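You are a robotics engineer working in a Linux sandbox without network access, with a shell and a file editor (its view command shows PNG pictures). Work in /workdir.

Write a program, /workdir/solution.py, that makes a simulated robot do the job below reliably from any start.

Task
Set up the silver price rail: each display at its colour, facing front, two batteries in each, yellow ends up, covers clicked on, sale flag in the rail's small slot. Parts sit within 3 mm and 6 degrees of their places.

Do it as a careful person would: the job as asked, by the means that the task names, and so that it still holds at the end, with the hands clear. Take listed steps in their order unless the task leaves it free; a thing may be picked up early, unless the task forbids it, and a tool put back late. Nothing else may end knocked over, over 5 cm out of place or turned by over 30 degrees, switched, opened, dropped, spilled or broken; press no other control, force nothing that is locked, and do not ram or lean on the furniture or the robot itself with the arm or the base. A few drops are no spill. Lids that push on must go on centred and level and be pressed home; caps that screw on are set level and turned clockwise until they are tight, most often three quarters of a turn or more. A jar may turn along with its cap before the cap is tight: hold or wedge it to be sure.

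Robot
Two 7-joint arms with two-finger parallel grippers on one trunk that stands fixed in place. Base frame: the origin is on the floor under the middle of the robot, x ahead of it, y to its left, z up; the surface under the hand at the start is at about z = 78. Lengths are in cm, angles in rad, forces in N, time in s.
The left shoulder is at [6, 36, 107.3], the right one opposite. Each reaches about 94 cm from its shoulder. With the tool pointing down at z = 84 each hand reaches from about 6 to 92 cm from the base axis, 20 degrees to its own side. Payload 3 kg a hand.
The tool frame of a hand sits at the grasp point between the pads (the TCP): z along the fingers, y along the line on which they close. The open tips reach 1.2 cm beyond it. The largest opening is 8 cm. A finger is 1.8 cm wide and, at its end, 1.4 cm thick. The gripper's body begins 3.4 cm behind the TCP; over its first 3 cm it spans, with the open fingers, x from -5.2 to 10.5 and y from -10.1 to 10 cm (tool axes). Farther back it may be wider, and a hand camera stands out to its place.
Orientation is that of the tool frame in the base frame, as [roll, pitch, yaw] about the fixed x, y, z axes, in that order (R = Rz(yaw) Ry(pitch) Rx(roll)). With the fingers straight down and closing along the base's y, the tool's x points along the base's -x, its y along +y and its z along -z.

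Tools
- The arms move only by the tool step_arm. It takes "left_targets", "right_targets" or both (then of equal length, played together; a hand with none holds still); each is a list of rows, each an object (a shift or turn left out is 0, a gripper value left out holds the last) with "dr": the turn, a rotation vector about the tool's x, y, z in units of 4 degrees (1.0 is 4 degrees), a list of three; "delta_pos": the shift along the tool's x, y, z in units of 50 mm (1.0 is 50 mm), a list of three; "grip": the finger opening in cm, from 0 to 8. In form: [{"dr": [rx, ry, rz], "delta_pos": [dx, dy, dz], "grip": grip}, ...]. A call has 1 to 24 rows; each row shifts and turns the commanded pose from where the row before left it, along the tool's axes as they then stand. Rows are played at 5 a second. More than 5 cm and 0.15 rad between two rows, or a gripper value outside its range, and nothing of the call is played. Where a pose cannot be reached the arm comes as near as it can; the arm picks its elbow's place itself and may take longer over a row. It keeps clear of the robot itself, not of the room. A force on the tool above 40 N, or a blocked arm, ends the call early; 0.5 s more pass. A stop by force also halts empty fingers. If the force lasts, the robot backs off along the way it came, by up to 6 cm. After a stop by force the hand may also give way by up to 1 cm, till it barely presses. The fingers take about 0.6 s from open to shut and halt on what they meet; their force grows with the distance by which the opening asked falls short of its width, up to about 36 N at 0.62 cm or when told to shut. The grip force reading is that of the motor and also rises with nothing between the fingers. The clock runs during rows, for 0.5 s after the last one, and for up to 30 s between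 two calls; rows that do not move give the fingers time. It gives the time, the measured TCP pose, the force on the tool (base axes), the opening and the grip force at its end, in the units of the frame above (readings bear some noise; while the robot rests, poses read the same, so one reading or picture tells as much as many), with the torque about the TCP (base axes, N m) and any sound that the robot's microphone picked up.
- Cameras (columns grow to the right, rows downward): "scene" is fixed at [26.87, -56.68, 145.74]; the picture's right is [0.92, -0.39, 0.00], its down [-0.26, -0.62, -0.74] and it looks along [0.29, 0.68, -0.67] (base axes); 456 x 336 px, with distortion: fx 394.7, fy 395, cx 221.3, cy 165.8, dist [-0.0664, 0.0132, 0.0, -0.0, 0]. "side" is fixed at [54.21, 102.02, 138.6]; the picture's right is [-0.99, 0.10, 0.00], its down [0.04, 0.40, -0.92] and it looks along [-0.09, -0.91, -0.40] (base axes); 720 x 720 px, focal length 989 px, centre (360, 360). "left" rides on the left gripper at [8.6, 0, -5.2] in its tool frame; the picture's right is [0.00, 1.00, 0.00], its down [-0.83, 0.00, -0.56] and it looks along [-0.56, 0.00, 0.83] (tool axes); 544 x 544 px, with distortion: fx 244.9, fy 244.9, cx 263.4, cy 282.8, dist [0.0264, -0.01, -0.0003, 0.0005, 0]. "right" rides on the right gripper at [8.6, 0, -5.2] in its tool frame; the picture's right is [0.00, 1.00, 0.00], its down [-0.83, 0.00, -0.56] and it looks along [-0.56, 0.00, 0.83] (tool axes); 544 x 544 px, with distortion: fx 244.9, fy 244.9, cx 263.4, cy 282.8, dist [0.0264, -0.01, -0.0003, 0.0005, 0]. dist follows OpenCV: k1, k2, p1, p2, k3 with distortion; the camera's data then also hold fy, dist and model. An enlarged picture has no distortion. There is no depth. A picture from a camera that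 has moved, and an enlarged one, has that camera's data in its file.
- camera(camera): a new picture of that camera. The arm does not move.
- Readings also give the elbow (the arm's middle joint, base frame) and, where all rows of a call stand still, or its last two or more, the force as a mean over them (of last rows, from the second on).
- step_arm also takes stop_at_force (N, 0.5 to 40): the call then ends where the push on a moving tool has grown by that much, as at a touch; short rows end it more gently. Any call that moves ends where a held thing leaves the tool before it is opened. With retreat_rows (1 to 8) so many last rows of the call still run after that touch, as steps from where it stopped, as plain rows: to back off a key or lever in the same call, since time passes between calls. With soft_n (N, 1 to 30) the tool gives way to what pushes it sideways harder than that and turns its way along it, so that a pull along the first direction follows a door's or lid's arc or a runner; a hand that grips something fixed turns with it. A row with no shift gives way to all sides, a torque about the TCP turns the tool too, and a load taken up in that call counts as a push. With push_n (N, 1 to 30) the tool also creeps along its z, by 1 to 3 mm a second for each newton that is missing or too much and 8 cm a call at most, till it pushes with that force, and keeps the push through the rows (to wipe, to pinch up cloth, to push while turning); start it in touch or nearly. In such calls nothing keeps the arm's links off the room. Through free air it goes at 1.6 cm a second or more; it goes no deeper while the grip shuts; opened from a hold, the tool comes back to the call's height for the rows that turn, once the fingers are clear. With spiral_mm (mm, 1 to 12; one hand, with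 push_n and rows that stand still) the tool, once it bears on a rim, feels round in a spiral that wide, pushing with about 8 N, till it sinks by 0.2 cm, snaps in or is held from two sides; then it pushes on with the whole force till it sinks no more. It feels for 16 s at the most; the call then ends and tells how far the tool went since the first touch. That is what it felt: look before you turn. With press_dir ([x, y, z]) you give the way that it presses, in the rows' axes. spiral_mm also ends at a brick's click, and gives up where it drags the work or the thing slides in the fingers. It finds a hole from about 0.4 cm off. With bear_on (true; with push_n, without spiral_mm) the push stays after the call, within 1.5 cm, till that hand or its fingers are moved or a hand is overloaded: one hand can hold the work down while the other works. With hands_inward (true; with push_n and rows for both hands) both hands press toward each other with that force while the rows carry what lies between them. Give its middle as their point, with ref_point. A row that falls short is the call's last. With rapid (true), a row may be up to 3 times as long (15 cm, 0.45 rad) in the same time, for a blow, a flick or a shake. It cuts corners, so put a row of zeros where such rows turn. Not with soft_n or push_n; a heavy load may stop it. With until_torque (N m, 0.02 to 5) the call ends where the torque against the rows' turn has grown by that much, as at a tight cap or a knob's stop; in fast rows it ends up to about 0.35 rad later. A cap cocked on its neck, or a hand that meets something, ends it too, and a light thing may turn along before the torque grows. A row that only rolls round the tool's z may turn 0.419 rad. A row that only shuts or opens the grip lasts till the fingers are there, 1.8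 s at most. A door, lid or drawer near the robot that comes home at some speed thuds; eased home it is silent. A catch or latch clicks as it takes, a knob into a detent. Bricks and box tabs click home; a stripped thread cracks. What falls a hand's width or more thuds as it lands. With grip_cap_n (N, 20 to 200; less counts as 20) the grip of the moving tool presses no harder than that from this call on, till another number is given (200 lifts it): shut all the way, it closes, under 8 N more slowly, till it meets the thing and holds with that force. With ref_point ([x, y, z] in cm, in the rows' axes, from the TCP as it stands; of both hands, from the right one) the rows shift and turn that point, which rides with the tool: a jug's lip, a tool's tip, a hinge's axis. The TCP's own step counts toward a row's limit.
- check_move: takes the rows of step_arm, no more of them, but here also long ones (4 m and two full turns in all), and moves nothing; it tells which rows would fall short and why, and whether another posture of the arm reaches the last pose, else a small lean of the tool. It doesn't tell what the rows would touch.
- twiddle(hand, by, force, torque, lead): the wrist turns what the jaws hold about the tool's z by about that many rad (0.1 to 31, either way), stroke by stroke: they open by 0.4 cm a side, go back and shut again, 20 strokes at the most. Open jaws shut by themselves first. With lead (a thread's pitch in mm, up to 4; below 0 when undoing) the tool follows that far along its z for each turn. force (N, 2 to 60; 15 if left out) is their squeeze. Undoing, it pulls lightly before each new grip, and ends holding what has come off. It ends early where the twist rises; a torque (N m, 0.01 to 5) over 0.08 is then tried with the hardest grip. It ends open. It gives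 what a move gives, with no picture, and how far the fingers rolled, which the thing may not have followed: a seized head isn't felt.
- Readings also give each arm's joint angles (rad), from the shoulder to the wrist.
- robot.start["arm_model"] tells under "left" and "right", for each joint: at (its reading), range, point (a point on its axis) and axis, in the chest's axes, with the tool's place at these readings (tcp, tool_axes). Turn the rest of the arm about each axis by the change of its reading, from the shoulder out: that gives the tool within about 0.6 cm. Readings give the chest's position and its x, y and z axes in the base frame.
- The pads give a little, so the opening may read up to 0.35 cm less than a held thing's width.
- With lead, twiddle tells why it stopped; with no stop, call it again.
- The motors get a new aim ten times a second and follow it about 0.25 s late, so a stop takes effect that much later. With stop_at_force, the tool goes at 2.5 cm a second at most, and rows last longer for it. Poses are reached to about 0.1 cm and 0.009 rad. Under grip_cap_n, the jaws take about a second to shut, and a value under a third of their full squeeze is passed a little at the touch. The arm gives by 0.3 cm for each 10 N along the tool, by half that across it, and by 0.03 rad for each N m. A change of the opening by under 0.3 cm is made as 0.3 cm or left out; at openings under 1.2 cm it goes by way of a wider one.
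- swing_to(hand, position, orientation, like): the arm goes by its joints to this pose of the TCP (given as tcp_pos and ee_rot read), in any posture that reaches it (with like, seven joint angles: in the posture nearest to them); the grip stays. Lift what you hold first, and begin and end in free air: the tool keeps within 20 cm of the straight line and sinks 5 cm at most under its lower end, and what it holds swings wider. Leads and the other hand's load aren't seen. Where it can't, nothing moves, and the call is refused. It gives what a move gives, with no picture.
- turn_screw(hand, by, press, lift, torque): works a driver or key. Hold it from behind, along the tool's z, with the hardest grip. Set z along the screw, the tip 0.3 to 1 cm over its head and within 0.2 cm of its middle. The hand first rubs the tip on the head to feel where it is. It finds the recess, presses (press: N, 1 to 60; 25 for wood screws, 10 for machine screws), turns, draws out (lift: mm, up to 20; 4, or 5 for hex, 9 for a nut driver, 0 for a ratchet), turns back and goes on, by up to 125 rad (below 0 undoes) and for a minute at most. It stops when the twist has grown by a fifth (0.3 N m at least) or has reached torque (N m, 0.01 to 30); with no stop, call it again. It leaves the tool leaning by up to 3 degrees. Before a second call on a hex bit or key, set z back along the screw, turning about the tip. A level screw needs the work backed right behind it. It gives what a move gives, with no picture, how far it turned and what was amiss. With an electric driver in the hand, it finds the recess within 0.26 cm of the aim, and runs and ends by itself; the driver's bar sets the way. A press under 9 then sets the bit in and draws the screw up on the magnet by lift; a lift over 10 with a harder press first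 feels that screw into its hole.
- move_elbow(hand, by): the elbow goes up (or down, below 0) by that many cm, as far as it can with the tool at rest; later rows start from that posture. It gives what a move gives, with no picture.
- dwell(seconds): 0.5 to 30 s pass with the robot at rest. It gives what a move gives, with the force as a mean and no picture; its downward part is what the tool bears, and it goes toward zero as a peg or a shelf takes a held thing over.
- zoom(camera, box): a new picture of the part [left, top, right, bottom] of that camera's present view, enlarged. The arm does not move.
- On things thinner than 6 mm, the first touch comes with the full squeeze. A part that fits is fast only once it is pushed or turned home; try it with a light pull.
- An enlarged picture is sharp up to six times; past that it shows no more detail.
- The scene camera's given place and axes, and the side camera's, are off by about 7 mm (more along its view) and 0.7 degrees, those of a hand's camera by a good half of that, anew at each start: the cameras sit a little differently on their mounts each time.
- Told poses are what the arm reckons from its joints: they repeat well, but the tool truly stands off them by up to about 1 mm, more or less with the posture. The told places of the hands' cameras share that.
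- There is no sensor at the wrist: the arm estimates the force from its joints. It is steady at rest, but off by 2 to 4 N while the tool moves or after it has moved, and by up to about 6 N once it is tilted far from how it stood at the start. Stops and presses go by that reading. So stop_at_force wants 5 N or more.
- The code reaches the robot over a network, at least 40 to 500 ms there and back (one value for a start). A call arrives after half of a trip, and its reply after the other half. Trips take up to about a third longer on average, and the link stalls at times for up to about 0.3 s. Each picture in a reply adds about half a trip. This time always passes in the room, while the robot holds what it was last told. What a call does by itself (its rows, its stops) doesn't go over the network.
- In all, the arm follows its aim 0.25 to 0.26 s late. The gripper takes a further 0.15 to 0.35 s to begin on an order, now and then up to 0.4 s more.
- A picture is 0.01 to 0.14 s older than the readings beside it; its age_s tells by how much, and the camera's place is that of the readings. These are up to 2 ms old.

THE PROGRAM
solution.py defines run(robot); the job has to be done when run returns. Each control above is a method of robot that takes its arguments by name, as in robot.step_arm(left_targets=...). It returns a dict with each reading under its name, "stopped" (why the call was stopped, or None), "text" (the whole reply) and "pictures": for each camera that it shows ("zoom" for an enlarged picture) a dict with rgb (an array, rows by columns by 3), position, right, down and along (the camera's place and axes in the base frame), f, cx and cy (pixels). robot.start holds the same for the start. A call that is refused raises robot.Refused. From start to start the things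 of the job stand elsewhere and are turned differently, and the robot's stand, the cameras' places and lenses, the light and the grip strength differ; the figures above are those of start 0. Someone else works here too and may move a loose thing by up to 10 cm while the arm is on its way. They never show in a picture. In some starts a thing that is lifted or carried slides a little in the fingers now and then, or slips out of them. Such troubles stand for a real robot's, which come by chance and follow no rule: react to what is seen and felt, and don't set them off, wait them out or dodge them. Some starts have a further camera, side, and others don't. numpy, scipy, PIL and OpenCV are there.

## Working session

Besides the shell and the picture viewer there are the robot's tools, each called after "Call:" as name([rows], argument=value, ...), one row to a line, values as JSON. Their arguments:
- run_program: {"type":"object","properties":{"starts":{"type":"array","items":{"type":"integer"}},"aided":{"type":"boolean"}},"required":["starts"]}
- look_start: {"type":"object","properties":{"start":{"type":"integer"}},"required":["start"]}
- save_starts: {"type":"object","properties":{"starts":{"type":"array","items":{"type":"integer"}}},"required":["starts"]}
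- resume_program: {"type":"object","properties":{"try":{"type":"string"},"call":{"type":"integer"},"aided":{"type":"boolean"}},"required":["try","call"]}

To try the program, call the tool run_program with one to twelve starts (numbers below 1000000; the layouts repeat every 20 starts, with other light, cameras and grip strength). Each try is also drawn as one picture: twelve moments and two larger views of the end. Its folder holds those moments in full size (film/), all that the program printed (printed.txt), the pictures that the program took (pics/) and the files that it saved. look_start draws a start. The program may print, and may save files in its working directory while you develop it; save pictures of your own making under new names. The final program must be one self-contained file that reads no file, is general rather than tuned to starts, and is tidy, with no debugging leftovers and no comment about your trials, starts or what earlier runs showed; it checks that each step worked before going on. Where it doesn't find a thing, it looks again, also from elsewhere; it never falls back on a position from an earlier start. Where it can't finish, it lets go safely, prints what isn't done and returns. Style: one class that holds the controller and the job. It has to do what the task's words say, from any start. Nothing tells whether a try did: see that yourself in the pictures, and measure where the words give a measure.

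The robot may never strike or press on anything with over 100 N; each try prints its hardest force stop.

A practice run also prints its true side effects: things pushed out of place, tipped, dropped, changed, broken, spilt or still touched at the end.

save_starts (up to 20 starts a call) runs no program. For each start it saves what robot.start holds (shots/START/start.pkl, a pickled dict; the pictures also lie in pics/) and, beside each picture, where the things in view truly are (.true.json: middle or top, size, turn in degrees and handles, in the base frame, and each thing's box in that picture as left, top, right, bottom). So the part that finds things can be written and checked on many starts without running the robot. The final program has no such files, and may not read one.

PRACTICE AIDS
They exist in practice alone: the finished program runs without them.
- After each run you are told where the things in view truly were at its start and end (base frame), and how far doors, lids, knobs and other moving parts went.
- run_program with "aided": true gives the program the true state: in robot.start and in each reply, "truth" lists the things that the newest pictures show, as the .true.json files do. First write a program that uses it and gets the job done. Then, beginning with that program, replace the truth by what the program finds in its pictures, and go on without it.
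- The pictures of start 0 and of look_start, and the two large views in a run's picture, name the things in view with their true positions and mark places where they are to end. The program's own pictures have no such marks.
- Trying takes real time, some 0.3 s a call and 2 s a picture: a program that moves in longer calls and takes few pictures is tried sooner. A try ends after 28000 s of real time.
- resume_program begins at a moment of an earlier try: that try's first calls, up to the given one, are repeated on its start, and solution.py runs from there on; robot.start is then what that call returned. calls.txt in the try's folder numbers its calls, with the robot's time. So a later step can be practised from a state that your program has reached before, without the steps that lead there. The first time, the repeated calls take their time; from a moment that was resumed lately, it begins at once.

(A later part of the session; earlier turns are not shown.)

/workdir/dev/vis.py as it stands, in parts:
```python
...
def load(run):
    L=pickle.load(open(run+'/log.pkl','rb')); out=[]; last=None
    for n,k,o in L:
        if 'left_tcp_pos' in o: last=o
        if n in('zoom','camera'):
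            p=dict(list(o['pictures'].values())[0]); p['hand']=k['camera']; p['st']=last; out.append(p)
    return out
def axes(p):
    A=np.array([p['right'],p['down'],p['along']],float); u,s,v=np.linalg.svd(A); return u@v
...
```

Call:
run_program(starts=[3,4,5,6,7,8,9,10], aided=true)

```text
start 3: the program ran to its end; ended at 250 s after 168 calls; force stops 0; side effects: none; picture: runs/016_start3/film.png
truly, at the start (base frame, cm): price display middle [48.5, 4.1, 82.0], turned -90.0 degrees; battery middle [48.0, -16.0, 81.9], turned -90.0 degrees; battery middle [48.0, -20.5, 81.9], turned -90.0 degrees; price display middle [48.5, -7.3, 82.0], turned -90.0 degrees; battery middle [48.0, -25.0, 81.9], turned -90.0 degrees; battery middle [43.0, -16.0, 81.9], turned -90.0 degrees; price display middle [48.5, 15.5, 82.0], turned -90.0 degrees; battery middle [43.0, -20.5, 81.9], turned -90.0 degrees; battery middle [43.0, -25.0, 81.9], turned -90.0 degrees; sale flag middle [56.8, -23.5, 83.6], turned -90.0 degrees; battery cover middle [44.1, 1.8, 80.4], turned 104.0 degrees; battery cover middle [44.2, -9.9, 80.4], turned 87.0 degrees; battery cover middle [42.5, 15.5, 80.4], turned -90.0 degrees; spray bottle trigger middle [84.8, 2.0, 100.5], turned to -0.0 degrees (shut 0.0, open 20.0); delivery note middle [69.4, -20.0, 78.0], turned -95.0 degrees; crumpled paper middle [68.1, -5.6, 79.6]
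truly, at the end (base frame, cm): price display middle [57.5, 13.5, 84.4], turned -90.0 degrees; battery middle [48.5, 13.6, 84.2], turned -90.0 degrees; battery middle [57.6, 11.5, 86.6], turned -90.0 degrees; price display middle [57.5, 3.5, 84.4], turned -90.0 degrees; battery middle [57.5, 1.5, 86.6], turned -92.0 degrees; battery middle [48.5, 17.5, 84.2], turned -90.0 degrees; price display middle [48.5, 15.5, 82.0], turned -90.0 degrees; battery middle [57.6, 15.5, 86.6], turned -90.0 degrees; battery middle [57.5, 5.5, 86.6], turned -104.0 degrees; sale flag middle [57.5, -14.0, 85.8], turned -90.0 degrees; battery cover middle [57.5, 13.5, 88.2], turned 90.0 degrees; battery cover middle [44.2, -10.0, 80.4], turned 87.0 degrees; battery cover middle [42.5, 15.5, 80.4], turned -90.0 degrees; parts board middle [50.2, -3.5, 79.6], turned -90.0 degrees; price rail middle [57.5, 1.0, 80.9], turned -90.0 degrees; crumpled paper middle [68.1, -5.6, 79.6]
truly, parts that move: spray bottle trigger turns from 0 (shut) to 20 (open) degrees: -0 at the start, -0 to -0 on the way, -0 at the end; right bench drawer slides from 0 (shut) to 380 (open) mm: 0 at the start, 0 to 0 on the way, 0 at the end
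!! IN HAND ('price display', 2) display lift t 48.2 [-0.03 -0.08  2.71] -> [ 0.11 -0.1   5.23] [48.4, 15.6, 82.0] -90.0 1 w 1.39 tcp [48.5 15.5 87.2] None None
!! IN HAND ('price display', 2) display lift t 48.9 [ 0.11 -0.1   5.23] -> [ 0.17 -0.03  5.71] [48.5, 15.6, 82.0] -90.0 0 w 0.0 tcp [48.5 15.4 87.7] stopped in row 1 (left hand): the held thing left the tool; the commanded pose is now the measured one None
   stopped display lift stopped in row 1 (left hand): the held thing left the tool; the commanded pose is now the measured one
!! IN HAND ('price display', 2) display carry t 51.1 [ 0.17 -0.03  5.71] -> [22.06 -8.9  12.92] [48.5, 15.6, 82.0] -90.0 0 w 0.0 tcp [57.5 -6.4 94.9] None None
LOST display [48.5, 15.6, 82.0] -90.0 0
display left FAIL tries - [-9.  22.1 -2.4] 0 t 53.6
!! IN HAND ('battery cover', 1) cover lift t 182.2 [ 0.03 -0.04  0.46] -> [ 0.02 -0.05 12.62] [44.3, -10.0, 80.4] 87.0 0 w 0.0 tcp [ 44.2 -10.   93. ] stopped in row 3 (right hand): the held thing left the tool; the commanded pose is now the measured one None
   stopped cover lift stopped in row 3 (right hand): the held thing left the tool; the commanded pose is now the measured one
!! IN HAND ('battery cover', 1) cover carry t 183.9 [ 0.02 -0.05 12.62] -> [13.5  13.17 12.62] [44.3, -10.0, 80.4] 87.0 0 w 0.0 tcp [57.6  3.5 92.9] None None
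LOST cover [44.3, -10.0, 80.4] 87.0 0
cover right FAIL tries - [-13.2 -13.5  -7.8] 0 t 186.2
press snap 13.7; !! IN HAND ('battery cover', 2) cover lift t 213.3 [-0.04  0.05  2.46] -> [0.03 0.02 2.89] [42.5, 15.5, 80.4] -90.0 0 w 0.0 tcp [42.5 15.5 83.3] None None
!! IN HAND ('battery cover', 2) cover lift t 214.6 [0.03 0.02 2.89] -> [-0.03 -0.08 12.65] [42.5, 15.5, 80.4] -90.0 0 w 0.0 tcp [42.4 15.4 93. ] None None
!! IN HAND ('battery cover', 2) cover carry t 215.8 [-0.03 -0.08 12.65] -> [ 0.07  5.99 12.57] [42.5, 15.5, 80.4] -90.0 0 w 0.0 tcp [48.5 15.5 93. ] None None
!! IN HAND ('battery cover', 2) cover hover t 217.1 [ 0.07  5.99 12.57] -> [ 0.06 12.04 19.95] [42.5, 15.5, 80.4] -90.0 0 w 0.0 tcp [ 54.6  15.6 100.4] None None
!! IN HAND ('battery cover', 2) cover hover t 218.6 [ 0.06 12.04 19.95] -> [-0.09 18.01 27.2 ] [42.5, 15.5, 80.4] -90.0 0 w 0.0 tcp [ 60.5  15.6 107.6] None None
!! IN HAND ('battery cover', 2) cover insert t 220.2 [-0.09 18.01 27.2 ] -> [ 0.2  17.95 25.29] [42.5, 15.5, 80.4] -90.0 0 w 0.0 tcp [ 60.4  15.6 105.7] None None
press None 2.0;

start 4: the program ran to its end; ended at 267 s after 173 calls; force stops 0; side effects: none; picture: runs/016_start4/film.png
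truly, at the start (base frame, cm): price display middle [53.5, 9.1, 82.0], turned -90.0 degrees; battery middle [53.0, -11.0, 81.9], turned -90.0 degrees; battery middle [53.0, -15.5, 81.9], turned -90.0 degrees; price display middle [53.5, -2.3, 82.0], turned -90.0 degrees; battery middle [53.0, -20.0, 81.9], turned -90.0 degrees; battery middle [48.0, -11.0, 81.9], turned -90.0 degrees; price display middle [53.5, 20.5, 82.0], turned -90.0 degrees; battery middle [48.0, -15.5, 81.9], turned -90.0 degrees; battery middle [48.0, -20.0, 81.9], turned -90.0 degrees; sale flag middle [61.8, -18.5, 83.6], turned -90.0 degrees; battery cover middle [47.5, 9.1, 80.4], turned -90.0 degrees; battery cover middle [47.5, -2.3, 80.4], turned -90.0 degrees; battery cover middle [46.3, 18.7, 80.4], turned 44.0 degrees; parts board middle [55.3, 1.5, 79.6], turned -90.0 degrees; price rail middle [62.5, 6.0, 80.9], turned -90.0 degrees; delivery note middle [74.4, -15.0, 78.0], turned -95.0 degrees
truly, at the end (base frame, cm): price display middle [62.5, 18.5, 84.4], turned -90.0 degrees; battery middle [62.5, 16.6, 86.6], turned -90.0 degrees; battery middle [62.5, -3.5, 86.6], turned -90.0 degrees; price display middle [53.6, -2.4, 82.0], turned -90.0 degrees; battery middle [53.6, -4.4, 84.2], turned -90.0 degrees; battery middle [62.5, 20.5, 86.6], turned -105.0 degrees; price display middle [62.5, -1.5, 84.4], turned -90.0 degrees; battery middle [62.5, 0.5, 86.6], turned -66.0 degrees; battery middle [53.5, -0.4, 84.2], turned -90.0 degrees; sale flag middle [62.6, -9.0, 85.8], turned -90.0 degrees; battery cover middle [62.5, -1.5, 88.2], turned -90.0 degrees; battery cover middle [47.5, -2.3, 80.4], turned -90.0 degrees; battery cover middle [62.5, 18.5, 88.2], turned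 -90.0 degrees; parts board middle [55.2, 1.5, 79.6], turned -90.0 degrees; price rail middle [62.5, 6.0, 80.9], turned -90.0 degrees; crumpled paper middle [73.1, -0.6, 79.6]
truly, parts that move: spray bottle trigger turns from 0 (shut) to 20 (open) degrees: -0 at the start, -0 to -0 on the way, -0 at the end; right bench drawer slides from 0 (shut) to 380 (open) mm: 0 at the start, 0 to 0 on the way, 0 at the end
!! IN HAND ('price display', 1) display lift t 17.7 [-0.05 -0.06  2.73] -> [-0.01 -0.1   3.73] [53.4, -2.3, 83.5] -90.0 1 w 2.21 tcp [53.5 -2.3 87.2] None None
!! IN HAND ('price display', 1) display lift t 18.5 [-0.01 -0.1   3.73] -> [-0.11  0.11  6.2 ] [53.6, -2.4, 82.0] -90.0 0 w 0.0 tcp [53.5 -2.3 88.2] stopped in row 1 (left hand): the held thing left the tool; the commanded pose is now the measured one None
   stopped display lift stopped in row 1 (left hand): the held thing left the tool; the commanded pose is now the measured one
!! IN HAND ('price display', 1) display carry t 20.1 [-0.11  0.11  6.2 ] -> [-10.87  -8.79  13.07] [53.6, -2.4, 82.0] -90.0 0 w 0.0 tcp [62.5  8.5 95. ] None None
LOST display [53.6, -2.4, 82.0] -90.0 0
display left FAIL tries - [ -8.9 -10.9  -2.4] 0 t 22.7
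!! IN HAND ('battery cover', 1) cover lift t 176.3 [-0.08 -0.09  2.43] -> [0.06 0.03 2.93] [47.5, -2.3, 80.4] -90.0 0 w 0.0 tcp [47.5 -2.4 83.3] None None
!! IN HAND ('battery cover', 1) cover lift t 177.7 [0.06 0.03 2.93] -> [-0.04  0.03 12.55] [47.5, -2.3, 80.4] -90.0 0 w 0.0 tcp [47.5 -2.2 93. ] None None
!! IN HAND ('battery cover', 1) cover carry t 178.9 [-0.04  0.03 12.55] -> [ 0.06 -6.05 12.6 ] [47.5, -2.3, 80.4] -90.0 0 w 0.0 tcp [53.6 -2.4 93. ] None None
!! IN HAND ('battery cover', 1) cover hover t 180.3 [ 0.06 -6.05 12.6 ] -> [  0.26 -12.22  19.96] [47.5, -2.3, 80.4] -90.0 0 w 0.0 tcp [ 59.7  -2.6 100.4] None None
!! IN HAND ('battery cover', 1) cover hover t 181.7 [  0.26 -12.22  19.96] -> [  0.33 -18.22  27.26] [47.5, -2.3, 80.4] -90.0 0 w 0.0 tcp [ 65.7  -2.6 107.7] None None
!! IN HAND ('battery cover', 1) cover insert t 183.3 [  0.33 -18.22  27.26] -> [  0.39 -18.26  25.33] [47.5, -2.3, 80.4] -90.0 0 w 0.0 tcp [ 65.7  -2.6 105.8] None None
press None -0.2; press snap 15.3; press snap 13.7;

start 5: the program ran to its end; ended at 231 s after 176 calls; force stops 0; side effects: none; picture: runs/016_start5/film.png
truly, at the start (base frame, cm): price display middle [48.5, 19.1, 82.0], turned -90.0 degrees; battery middle [48.0, -1.0, 81.9], turned -90.0 degrees; battery middle [48.0, -5.5, 81.9], turned -90.0 degrees; price display middle [48.5, 7.7, 82.0], turned -90.0 degrees; battery middle [48.0, -10.0, 81.9], turned -90.0 degrees; battery middle [43.0, -1.0, 81.9], turned -90.0 degrees; price display middle [48.5, 30.5, 82.0], turned -90.0 degrees; battery middle [43.0, -5.5, 81.9], turned -90.0 degrees; battery middle [43.0, -10.0, 81.9], turned -90.0 degrees; sale flag middle [56.8, -8.5, 83.6], turned -90.0 degrees; battery cover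 middle [42.5, 19.1, 80.4], turned -90.0 degrees; battery cover middle [42.5, 7.7, 80.4], turned -90.0 degrees; battery cover middle [42.5, 30.5, 80.4], turned -90.0 degrees; parts board middle [50.3, 11.5, 79.6], turned -90.0 degrees; price rail middle [57.5, 16.0, 80.9], turned -90.0 degrees; crumpled paper middle [68.1, 9.5, 79.6]
truly, at the end (base frame, cm): price display middle [57.5, 28.6, 84.4], turned -90.0 degrees; battery middle [57.5, 26.6, 86.6], turned -80.0 degrees; battery middle [57.6, 16.5, 86.6], turned -91.0 degrees; price display middle [57.5, 18.5, 84.4], turned -90.0 degrees; battery middle [57.6, 6.6, 86.6], turned -91.0 degrees; battery middle [57.5, 30.6, 86.6], turned -91.0 degrees; price display middle [57.5, 8.6, 84.4], turned -90.0 degrees; battery middle [57.6, 20.4, 86.6], turned -89.0 degrees; battery middle [57.5, 10.6, 86.6], turned -91.0 degrees; sale flag middle [57.4, 1.0, 85.8], turned -90.0 degrees; battery cover middle [57.5, 18.5, 88.2], turned -90.0 degrees; battery cover middle [57.5, 8.6, 88.2], turned -90.0 degrees; battery cover middle [57.5, 28.6, 88.2], turned -90.0 degrees; parts board middle [50.2, 11.5, 79.6], turned -90.0 degrees; price rail middle [57.5, 16.0, 80.9], turned -90.0 degrees; crumpled paper middle [68.1, 9.5, 79.6]
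truly, parts that move: spray bottle trigger turns from 0 (shut) to 20 (open) degrees: -0 at the start, -0 to -0 on the way, -0 at the end; right bench drawer slides from 0 (shut) to 380 (open) mm: 0 at the start, 0 to 0 on the way, 0 at the end
display left ok tries 2 [0. 0. 0.] 0 t 55.9
!! IN HAND ('battery', 1) battery lift t 97.2 [0.07 0.09 1.85] -> [0.05 0.04 1.79] [47.9, -5.5, 91.3] -91.0 2 w 0.93 tcp [47.9 -5.5 93.1] None None
battery left ok tries 2 [ 0.1  0.  -0. ] 0 t 157.6
press snap 15.1; press snap 19.0; press snap 24.6;

start 6: the program ran to its end; ended at 244 s after 171 calls; force stops 0; side effects: none; picture: runs/016_start6/film.png
truly, at the start (base frame, cm): price display middle [48.5, 19.1, 82.0], turned -90.0 degrees; battery middle [48.0, -1.0, 81.9], turned -90.0 degrees; battery middle [48.0, -5.5, 81.9], turned -90.0 degrees; price display middle [48.5, 7.7, 82.0], turned -90.0 degrees; battery middle [48.0, -10.0, 81.9], turned -90.0 degrees; battery middle [43.0, -1.0, 81.9], turned -90.0 degrees; price display middle [48.5, 30.5, 82.0], turned -90.0 degrees; battery middle [43.0, -5.5, 81.9], turned -90.0 degrees; battery middle [43.0, -10.0, 81.9], turned -90.0 degrees; sale flag middle [56.8, -8.5, 83.6], turned -90.0 degrees; battery cover middle [40.9, 21.1, 80.4], turned -26.0 degrees; battery cover middle [43.1, 6.1, 80.4], turned -108.0 degrees; battery cover middle [42.5, 30.5, 80.4], turned -90.0 degrees; parts board middle [50.3, 11.5, 79.6], turned -90.0 degrees; price rail middle [57.5, 16.0, 80.9], turned -90.0 degrees; crumpled paper middle [68.1, 9.5, 79.6]
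truly, at the end (base frame, cm): price display middle [57.5, 28.5, 84.4], turned -90.0 degrees; battery middle [57.5, 26.4, 86.6], turned -92.0 degrees; battery middle [57.6, 16.5, 86.6], turned -91.0 degrees; price display middle [57.5, 18.5, 84.4], turned -90.0 degrees; battery middle [57.6, 6.5, 86.6], turned -90.0 degrees; battery middle [57.5, 30.5, 86.6], turned -90.0 degrees; price display middle [57.5, 8.5, 84.4], turned -90.0 degrees; battery middle [57.6, 20.4, 86.6], turned -90.0 degrees; battery middle [57.5, 10.5, 86.6], turned -90.0 degrees; sale flag middle [57.5, 1.0, 85.8], turned -90.0 degrees; battery cover middle [57.5, 18.5, 88.2], turned -90.0 degrees; battery cover middle [57.5, 8.5, 88.2], turned -90.0 degrees; battery cover middle [57.5, 28.5, 88.2], turned -90.0 degrees; parts board middle [50.2, 11.5, 79.6], turned -90.0 degrees; price rail middle [57.5, 16.0, 80.9], turned -90.0 degrees; crumpled paper middle [68.1, 9.5, 79.6]
truly, parts that move: spray bottle trigger turns from 0 (shut) to 20 (open) degrees: -0 at the start, -0 to -0 on the way, -0 at the end; right bench drawer slides from 0 (shut) to 380 (open) mm: 0 at the start, 0 to 0 on the way, 0 at the end
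press snap 19.8; press snap 24.3; press snap 20.0;

start 7: the program ran to its end; ended at 255 s after 180 calls; force stops 0; side effects: none; picture: runs/016_start7/film.png
truly, at the start (base frame, cm): price display middle [63.5, 4.1, 82.0], turned -90.0 degrees; battery middle [63.0, -16.0, 81.9], turned -90.0 degrees; battery middle [63.0, -20.5, 81.9], turned -90.0 degrees; price display middle [63.5, -7.3, 82.0], turned -90.0 degrees; battery middle [63.0, -25.0, 81.9], turned -90.0 degrees; battery middle [58.0, -16.0, 81.9], turned -90.0 degrees; price display middle [63.5, 15.5, 82.0], turned -90.0 degrees; battery middle [58.0, -20.5, 81.9], turned -90.0 degrees; battery middle [58.0, -25.0, 81.9], turned -90.0 degrees; sale flag middle [71.8, -23.5, 83.6], turned -90.0 degrees; battery cover middle [57.5, 4.1, 80.4], turned -90.0 degrees; battery cover middle [58.0, -10.0, 80.4], turned 84.0 degrees; battery cover middle [57.5, 15.5, 80.4], turned -90.0 degrees; parts board middle [65.3, -3.5, 79.6], turned -90.0 degrees; price rail middle [72.5, 1.0, 80.9], turned -90.0 degrees
truly, at the end (base frame, cm): price display middle [72.5, 13.5, 84.4], turned -90.0 degrees; battery middle [72.5, 11.5, 86.6], turned -91.0 degrees; battery middle [72.5, 1.5, 86.6], turned -87.0 degrees; price display middle [72.5, 3.5, 84.4], turned -90.0 degrees; battery middle [72.5, -8.5, 86.6], turned -90.0 degrees; battery middle [72.5, 15.5, 86.6], turned -90.0 degrees; price display middle [72.5, -6.5, 84.4], turned -90.0 degrees; battery middle [72.5, 5.6, 86.6], turned -90.0 degrees; battery middle [72.5, -4.5, 86.6], turned -90.0 degrees; sale flag middle [72.5, -14.0, 85.8], turned -90.0 degrees; battery cover middle [72.5, 3.5, 88.2], turned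 -90.0 degrees; battery cover middle [72.5, -6.5, 88.2], turned 89.0 degrees; battery cover middle [72.5, 13.5, 88.2], turned -90.0 degrees; parts board middle [65.2, -3.5, 79.6], turned -90.0 degrees; price rail middle [72.5, 1.0, 80.9], turned -90.0 degrees; crumpled paper middle [83.1, -5.5, 79.6]
truly, parts that move: spray bottle trigger turns from 0 (shut) to 20 (open) degrees: -0 at the start, -0 to -0 on the way, -0 at the end; right bench drawer slides from 0 (shut) to 380 (open) mm: 0 at the start, 0 to 0 on the way, 0 at the end
press snap 15.3; press snap 18.1; press snap 15.8;

start 8: the program ran to its end; ended at 230 s after 174 calls; force stops 0; side effects: none; picture: runs/016_start8/film.png
truly, at the start (base frame, cm): price display middle [53.5, 14.1, 82.0], turned -90.0 degrees; battery middle [53.0, -6.0, 81.9], turned -90.0 degrees; battery middle [53.0, -10.5, 81.9], turned -90.0 degrees; price display middle [53.5, 2.7, 82.0], turned -90.0 degrees; battery middle [53.0, -15.0, 81.9], turned -90.0 degrees; battery middle [48.0, -6.0, 81.9], turned -90.0 degrees; price display middle [53.5, 25.5, 82.0], turned -90.0 degrees; battery middle [48.0, -10.5, 81.9], turned -90.0 degrees; battery middle [48.0, -15.0, 81.9], turned -90.0 degrees; sale flag middle [61.8, -13.5, 83.6], turned -90.0 degrees; battery cover middle [47.5, 14.1, 80.4], turned -90.0 degrees; battery cover middle [47.5, 2.7, 80.4], turned -90.0 degrees; battery cover middle [47.8, 28.0, 80.4], turned 79.0 degrees; price rail middle [62.5, 11.0, 80.9], turned -90.0 degrees; spray bottle trigger middle [89.8, 12.1, 100.5], turned to -0.0 degrees (shut 0.0, open 20.0); delivery note middle [74.4, -10.0, 78.0], turned -95.0 degrees
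truly, at the end (base frame, cm): price display middle [62.5, 23.5, 84.4], turned -90.0 degrees; battery middle [62.4, 21.5, 86.6], turned -90.0 degrees; battery middle [62.5, 11.5, 86.6], turned -90.0 degrees; price display middle [62.5, 13.5, 84.4], turned -90.0 degrees; battery middle [62.5, 1.5, 86.6], turned -90.0 degrees; battery middle [62.5, 25.5, 86.6], turned -90.0 degrees; price display middle [62.5, 3.5, 84.4], turned -90.0 degrees; battery middle [62.5, 15.5, 86.6], turned -91.0 degrees; battery middle [62.5, 5.5, 86.6], turned -90.0 degrees; sale flag middle [62.5, -4.0, 85.8], turned -90.0 degrees; battery cover middle [62.5, 13.5, 88.2], turned -90.0 degrees; battery cover middle [62.5, 3.5, 88.2], turned -90.0 degrees; battery cover middle [62.5, 23.5, 88.2], turned 90.0 degrees; parts board middle [55.2, 6.5, 79.6], turned -90.0 degrees; price rail middle [62.5, 11.0, 80.9], turned -90.0 degrees; crumpled paper middle [73.1, 4.5, 79.6]
truly, parts that move: spray bottle trigger turns from 0 (shut) to 20 (open) degrees: -0 at the start, -0 to -0 on the way, -0 at the end; right bench drawer slides from 0 (shut) to 380 (open) mm: 0 at the start, 0 to 0 on the way, 0 at the end
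!! IN HAND ('price display', 0) display hover t 33.8 [ 0.03 -0.01  2.68] -> [ 0.02 -0.06  2.94] [62.4, 23.4, 86.1] -90.0 1 w 2.12 tcp [62.4 23.4 89. ] None None
press snap 27.0; press snap 25.2; press snap 15.5;

start 9: the program ran to its end; ended at 242 s after 180 calls; force stops 0; side effects: none; picture: runs/016_start9/film.png
truly, at the start (base frame, cm): price display middle [58.5, 4.1, 82.0], turned -90.0 degrees; battery middle [58.0, -16.0, 81.9], turned -90.0 degrees; battery middle [58.0, -20.5, 81.9], turned -90.0 degrees; price display middle [58.5, -7.3, 82.0], turned -90.0 degrees; battery middle [58.0, -25.0, 81.9], turned -90.0 degrees; battery middle [53.0, -16.0, 81.9], turned -90.0 degrees; price display middle [58.5, 15.5, 82.0], turned -90.0 degrees; battery middle [53.0, -20.5, 81.9], turned -90.0 degrees; battery middle [53.0, -25.0, 81.9], turned -90.0 degrees; sale flag middle [66.8, -23.5, 83.6], turned -90.0 degrees; battery cover middle [52.5, 4.1, 80.4], turned -90.0 degrees; battery cover middle [52.5, -7.3, 80.4], turned -90.0 degrees; battery cover middle [51.0, 16.1, 80.4], turned 151.0 degrees; parts board middle [60.2, -3.5, 79.6], turned -90.0 degrees; price rail middle [67.5, 1.0, 80.9], turned -90.0 degrees; delivery note middle [79.4, -20.0, 78.0], turned -95.0 degrees
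truly, at the end (base frame, cm): price display middle [67.5, 13.4, 84.4], turned -90.0 degrees; battery middle [67.5, 11.5, 86.6], turned -91.0 degrees; battery middle [67.5, 1.5, 86.6], turned -90.0 degrees; price display middle [67.5, 3.4, 84.4], turned -90.0 degrees; battery middle [67.5, -8.5, 86.6], turned -91.0 degrees; battery middle [67.6, 15.4, 86.6], turned -90.0 degrees; price display middle [67.5, -6.5, 84.4], turned -90.0 degrees; battery middle [67.6, 5.5, 86.6], turned -90.0 degrees; battery middle [67.5, -4.5, 86.6], turned -90.0 degrees; sale flag middle [67.5, -14.0, 85.8], turned -90.0 degrees; battery cover middle [67.5, 3.4, 88.2], turned -90.0 degrees; battery cover middle [67.5, -6.5, 88.2], turned -90.0 degrees; battery cover middle [67.5, 13.4, 88.2], turned 90.0 degrees; parts board middle [60.2, -3.5, 79.6], turned -90.0 degrees; price rail middle [67.5, 1.0, 80.9], turned -90.0 degrees; crumpled paper middle [78.1, -5.6, 79.6]
truly, parts that move: spray bottle trigger turns from 0 (shut) to 20 (open) degrees: -0 at the start, -0 to -0 on the way, -0 at the end; right bench drawer slides from 0 (shut) to 380 (open) mm: 0 at the start, 0 to 0 on the way, 0 at the end
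press snap 19.0; press snap 16.7; press snap 18.6;

start 10: the program ran to its end; ended at 223 s after 170 calls; force stops 0; side effects: none; picture: runs/016_start10/film.png
truly, at the start (base frame, cm): price display middle [48.5, 19.1, 82.0], turned -90.0 degrees; battery middle [48.0, -1.0, 81.9], turned -90.0 degrees; battery middle [48.0, -5.5, 81.9], turned -90.0 degrees; price display middle [48.5, 7.7, 82.0], turned -90.0 degrees; battery middle [48.0, -10.0, 81.9], turned -90.0 degrees; battery middle [43.0, -1.0, 81.9], turned -90.0 degrees; price display middle [48.5, 30.5, 82.0], turned -90.0 degrees; battery middle [43.0, -5.5, 81.9], turned -90.0 degrees; battery middle [43.0, -10.0, 81.9], turned -90.0 degrees; sale flag middle [56.8, -8.5, 83.6], turned -90.0 degrees; battery cover middle [42.5, 19.1, 80.4], turned -90.0 degrees; battery cover middle [42.5, 7.7, 80.4], turned -90.0 degrees; battery cover middle [41.4, 31.8, 80.4], turned 88.0 degrees; sample cup middle [74.0, 30.5, 80.9], turned -90.0 degrees; price rail middle [57.5, 16.0, 80.9], turned -90.0 degrees; spray bottle trigger middle [84.8, 17.0, 100.5], turned to -0.0 degrees (shut 0.0, open 20.0)
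truly, at the end (base frame, cm): price display middle [57.6, 28.5, 84.4], turned -90.0 degrees; battery middle [57.5, 26.5, 86.6], turned -90.0 degrees; battery middle [57.5, 16.5, 86.6], turned -90.0 degrees; price display middle [57.5, 18.5, 84.4], turned -90.0 degrees; battery middle [57.5, 6.6, 86.6], turned -90.0 degrees; battery middle [57.6, 30.5, 86.6], turned -90.0 degrees; price display middle [57.5, 8.5, 84.4], turned -90.0 degrees; battery middle [57.5, 20.5, 86.6], turned -90.0 degrees; battery middle [57.5, 10.5, 86.6], turned -91.0 degrees; sale flag middle [57.5, 1.0, 85.8], turned -90.0 degrees; battery cover middle [57.5, 18.5, 88.2], turned -90.0 degrees; battery cover middle [57.5, 8.5, 88.2], turned -90.0 degrees; battery cover middle [57.6, 28.5, 88.2], turned 90.0 degrees; parts board middle [50.3, 11.5, 79.6], turned -90.0 degrees; price rail middle [57.5, 16.0, 80.9], turned -90.0 degrees; crumpled paper middle [68.1, 9.4, 79.6]
truly, parts that move: spray bottle trigger turns from 0 (shut) to 20 (open) degrees: -0 at the start, -0 to -0 on the way, -0 at the end; right bench drawer slides from 0 (shut) to 380 (open) mm: 0 at the start, 0 to 0 on the way, 0 at the end
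!! IN HAND ('price display', 1) display hover t 20.5 [-0.05  0.01  2.68] -> [-0.02 -0.07  3.14] [57.4, 18.5, 85.9] -90.0 0 w 2.13 tcp [57.5 18.5 89. ] None None
!! IN HAND ('price display', 1) display hover t 21.2 [-0.02 -0.07  3.14] -> [-0.11  0.01  3.5 ] [57.6, 18.5, 85.9] -90.0 0 w 2.09 tcp [57.6 18.6 89.4] None None
!! IN HAND ('price display', 0) display hover t 35.6 [-0.04 -0.01  2.76] -> [-0.09  0.05  2.96] [57.5, 28.4, 86.1] -90.0 0 w 2.13 tcp [57.4 28.5 89.1] None None
press snap 20.5; press snap 27.7; press snap 17.5;
```

```bash
cd /workdir
python3 - <<'E'
import pickle,numpy as np,sys
sys.path.insert(0,'dev')
from vis import axes
from scipy.spatial.transform import Rotation as Rot
np.set_printoptions(precision=3,suppress=True,linewidth=200)
for s in (0,1,2,3,7,12):
    st=pickle.load(open(f'shots/{s}/start.pkl','rb'))
    for h in('left','right'):
        p=st['pictures'][h];R=Rot.from_euler('xyz',st[h+'_ee_rot']).as_matrix()
        print(s,h,R.T@(p['position']-st[h+'_tcp_pos']),(axes(p)@R)[2],p['f'],p['cx'],p['cy'],p['dist'][:2])
L=pickle.load(open('runs/005_start0/log.pkl','rb'));last=prev=None
for n,k,o in L[:60]:
    if 'right_tcp_pos' in o: prev=last;last=o
    else:
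        p=list(o['pictures'].values())[0];R=Rot.from_euler('xyz',last['right_ee_rot']).as_matrix()
        print(R.T@(p['position']-last['right_tcp_pos']),(axes(p)@R)[2], 'move',R.T@(np.array(last['right_tcp_pos'])-prev['right_tcp_pos']))
E
```

```text
0 left [ 8.64   0.017 -5.137] [-0.561  0.     0.828] 244.9 263.4 282.8 [ 0.026 -0.01 ]
0 right [ 8.68   0.067 -5.18 ] [-0.562 -0.002  0.827] 244.9 263.4 282.8 [ 0.026 -0.01 ]
1 left [ 8.65  -0.013 -5.157] [-0.562 -0.001  0.827] 244.9 263.4 282.8 [ 0.026 -0.01 ]
1 right [ 8.59  -0.119 -5.16 ] [-0.563 -0.001  0.827] 244.9 263.4 282.8 [ 0.026 -0.01 ]
2 left [ 8.65  -0.013 -5.15 ] [-0.563 -0.001  0.826] 244.9 263.4 282.8 [ 0.026 -0.01 ]
2 right [ 8.72   0.017 -5.19 ] [-0.563 -0.     0.826] 244.9 263.4 282.8 [ 0.026 -0.01 ]
3 left [ 8.59  -0.024 -5.13 ] [-0.563  0.001  0.827] 244.9 263.4 282.8 [ 0.026 -0.01 ]
3 right [ 8.58  0.07 -5.13] [-0.562  0.001  0.827] 244.9 263.4 282.8 [ 0.026 -0.01 ]
7 left [ 8.62  -0.026 -5.16 ] [-0.562  0.001  0.827] 244.9 263.4 282.8 [ 0.026 -0.01 ]
7 right [ 8.59  -0.039 -5.143] [-0.562  0.001  0.827] 244.9 263.4 282.8 [ 0.026 -0.01 ]
12 left [ 8.64  -0.018 -5.16 ] [-0.562  0.     0.827] 244.9 263.4 282.8 [ 0.026 -0.01 ]
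12 right [ 8.69  -0.088 -5.17 ] [-0.563 -0.     0.827] 244.9 263.4 282.8 [ 0.026 -0.01 ]
[ 8.545  0.004 -5.143] [-0.562 -0.     0.827] move [0.03 0.02 0.02]
[ 8.545  0.004 -5.153] [-0.562  0.     0.827] move [ 0.   -0.    0.01]
[ 8.545  0.004 -5.143] [-0.562  0.     0.827] move [-0.    0.   -0.01]
[ 8.555  0.004 -5.153] [-0.562 -0.     0.827] move [0.071 0.039 0.12 ]
[ 8.545  0.014 -5.133] [-0.562 -0.     0.827] move [-0.   -0.01 -0.02]
[ 8.555  0.014 -5.143] [-0.562 -0.     0.827] move [0. 0. 0.]
[ 8.555  0.014 -5.143] [-0.562 -0.     0.827] move [0. 0. 0.]
[ 8.615  0.054 -5.223] [-0.562 -0.     0.827] move [ 0.059 -0.081  0.019]
[ 8.585 -0.006 -5.143] [-0.562  0.     0.827] move [ 0.02  0.04 -0.11]
[ 8.585 -0.006 -5.133] [-0.562  0.     0.827] move [-0.    0.   -0.01]
[ 8.585 -0.006 -5.143] [-0.562  0.     0.827] move [0. 0. 0.]
[ 8.585 -0.006 -5.143] [-0.562  0.     0.827] move [0. 0. 0.]
[ 8.555  0.044 -5.163] [-0.562  0.     0.827] move [-0.09  -0.049  0.01 ]
[ 8.565  0.044 -5.173] [-0.562  0.     0.827] move [0. 0. 0.]
[ 8.565  0.044 -5.173] [-0.562  0.     0.827] move [0. 0. 0.]
[ 8.565  0.044 -5.173] [-0.562  0.     0.827] move [0. 0. 0.]
[ 8.565  0.024 -5.153] [-0.562 -0.     0.827] move [-0.049  0.1    0.011]
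[ 8.555  0.024 -5.153] [-0.562 -0.     0.827] move [ 0.01 -0.01 -0.  ]
[ 8.555  0.024 -5.153] [-0.562 -0.     0.827] move [0. 0. 0.]
[ 8.555  0.034 -5.153] [-0.562 -0.     0.827] move [0. 0. 0.]
[ 8.555  0.034 -5.153] [-0.562 -0.     0.827] move [0. 0. 0.]
[ 8.554 -0.006 -5.173] [-0.562  0.     0.827] move [0.031 0.1   0.01 ]
[ 8.554 -0.006 -5.173] [-0.562 -0.     0.827] move [0.   0.01 0.  ]
[ 8.554 -0.006 -5.173] [-0.562  0.     0.827] move [0. 0. 0.]
[ 8.544 -0.005 -5.163] [-0.562  0.     0.827] move [-0.02  0.    0.  ]
[ 8.555  0.014 -5.103] [-0.562  0.     0.827] move [0.05 0.02 0.01]
[ 8.575  0.014 -5.133] [-0.562 -0.     0.827] move [-0.02 -0.01 -0.01]
[ 8.595  0.014 -5.103] [-0.562 -0.     0.827] move [-0.01 -0.01  0.  ]
```

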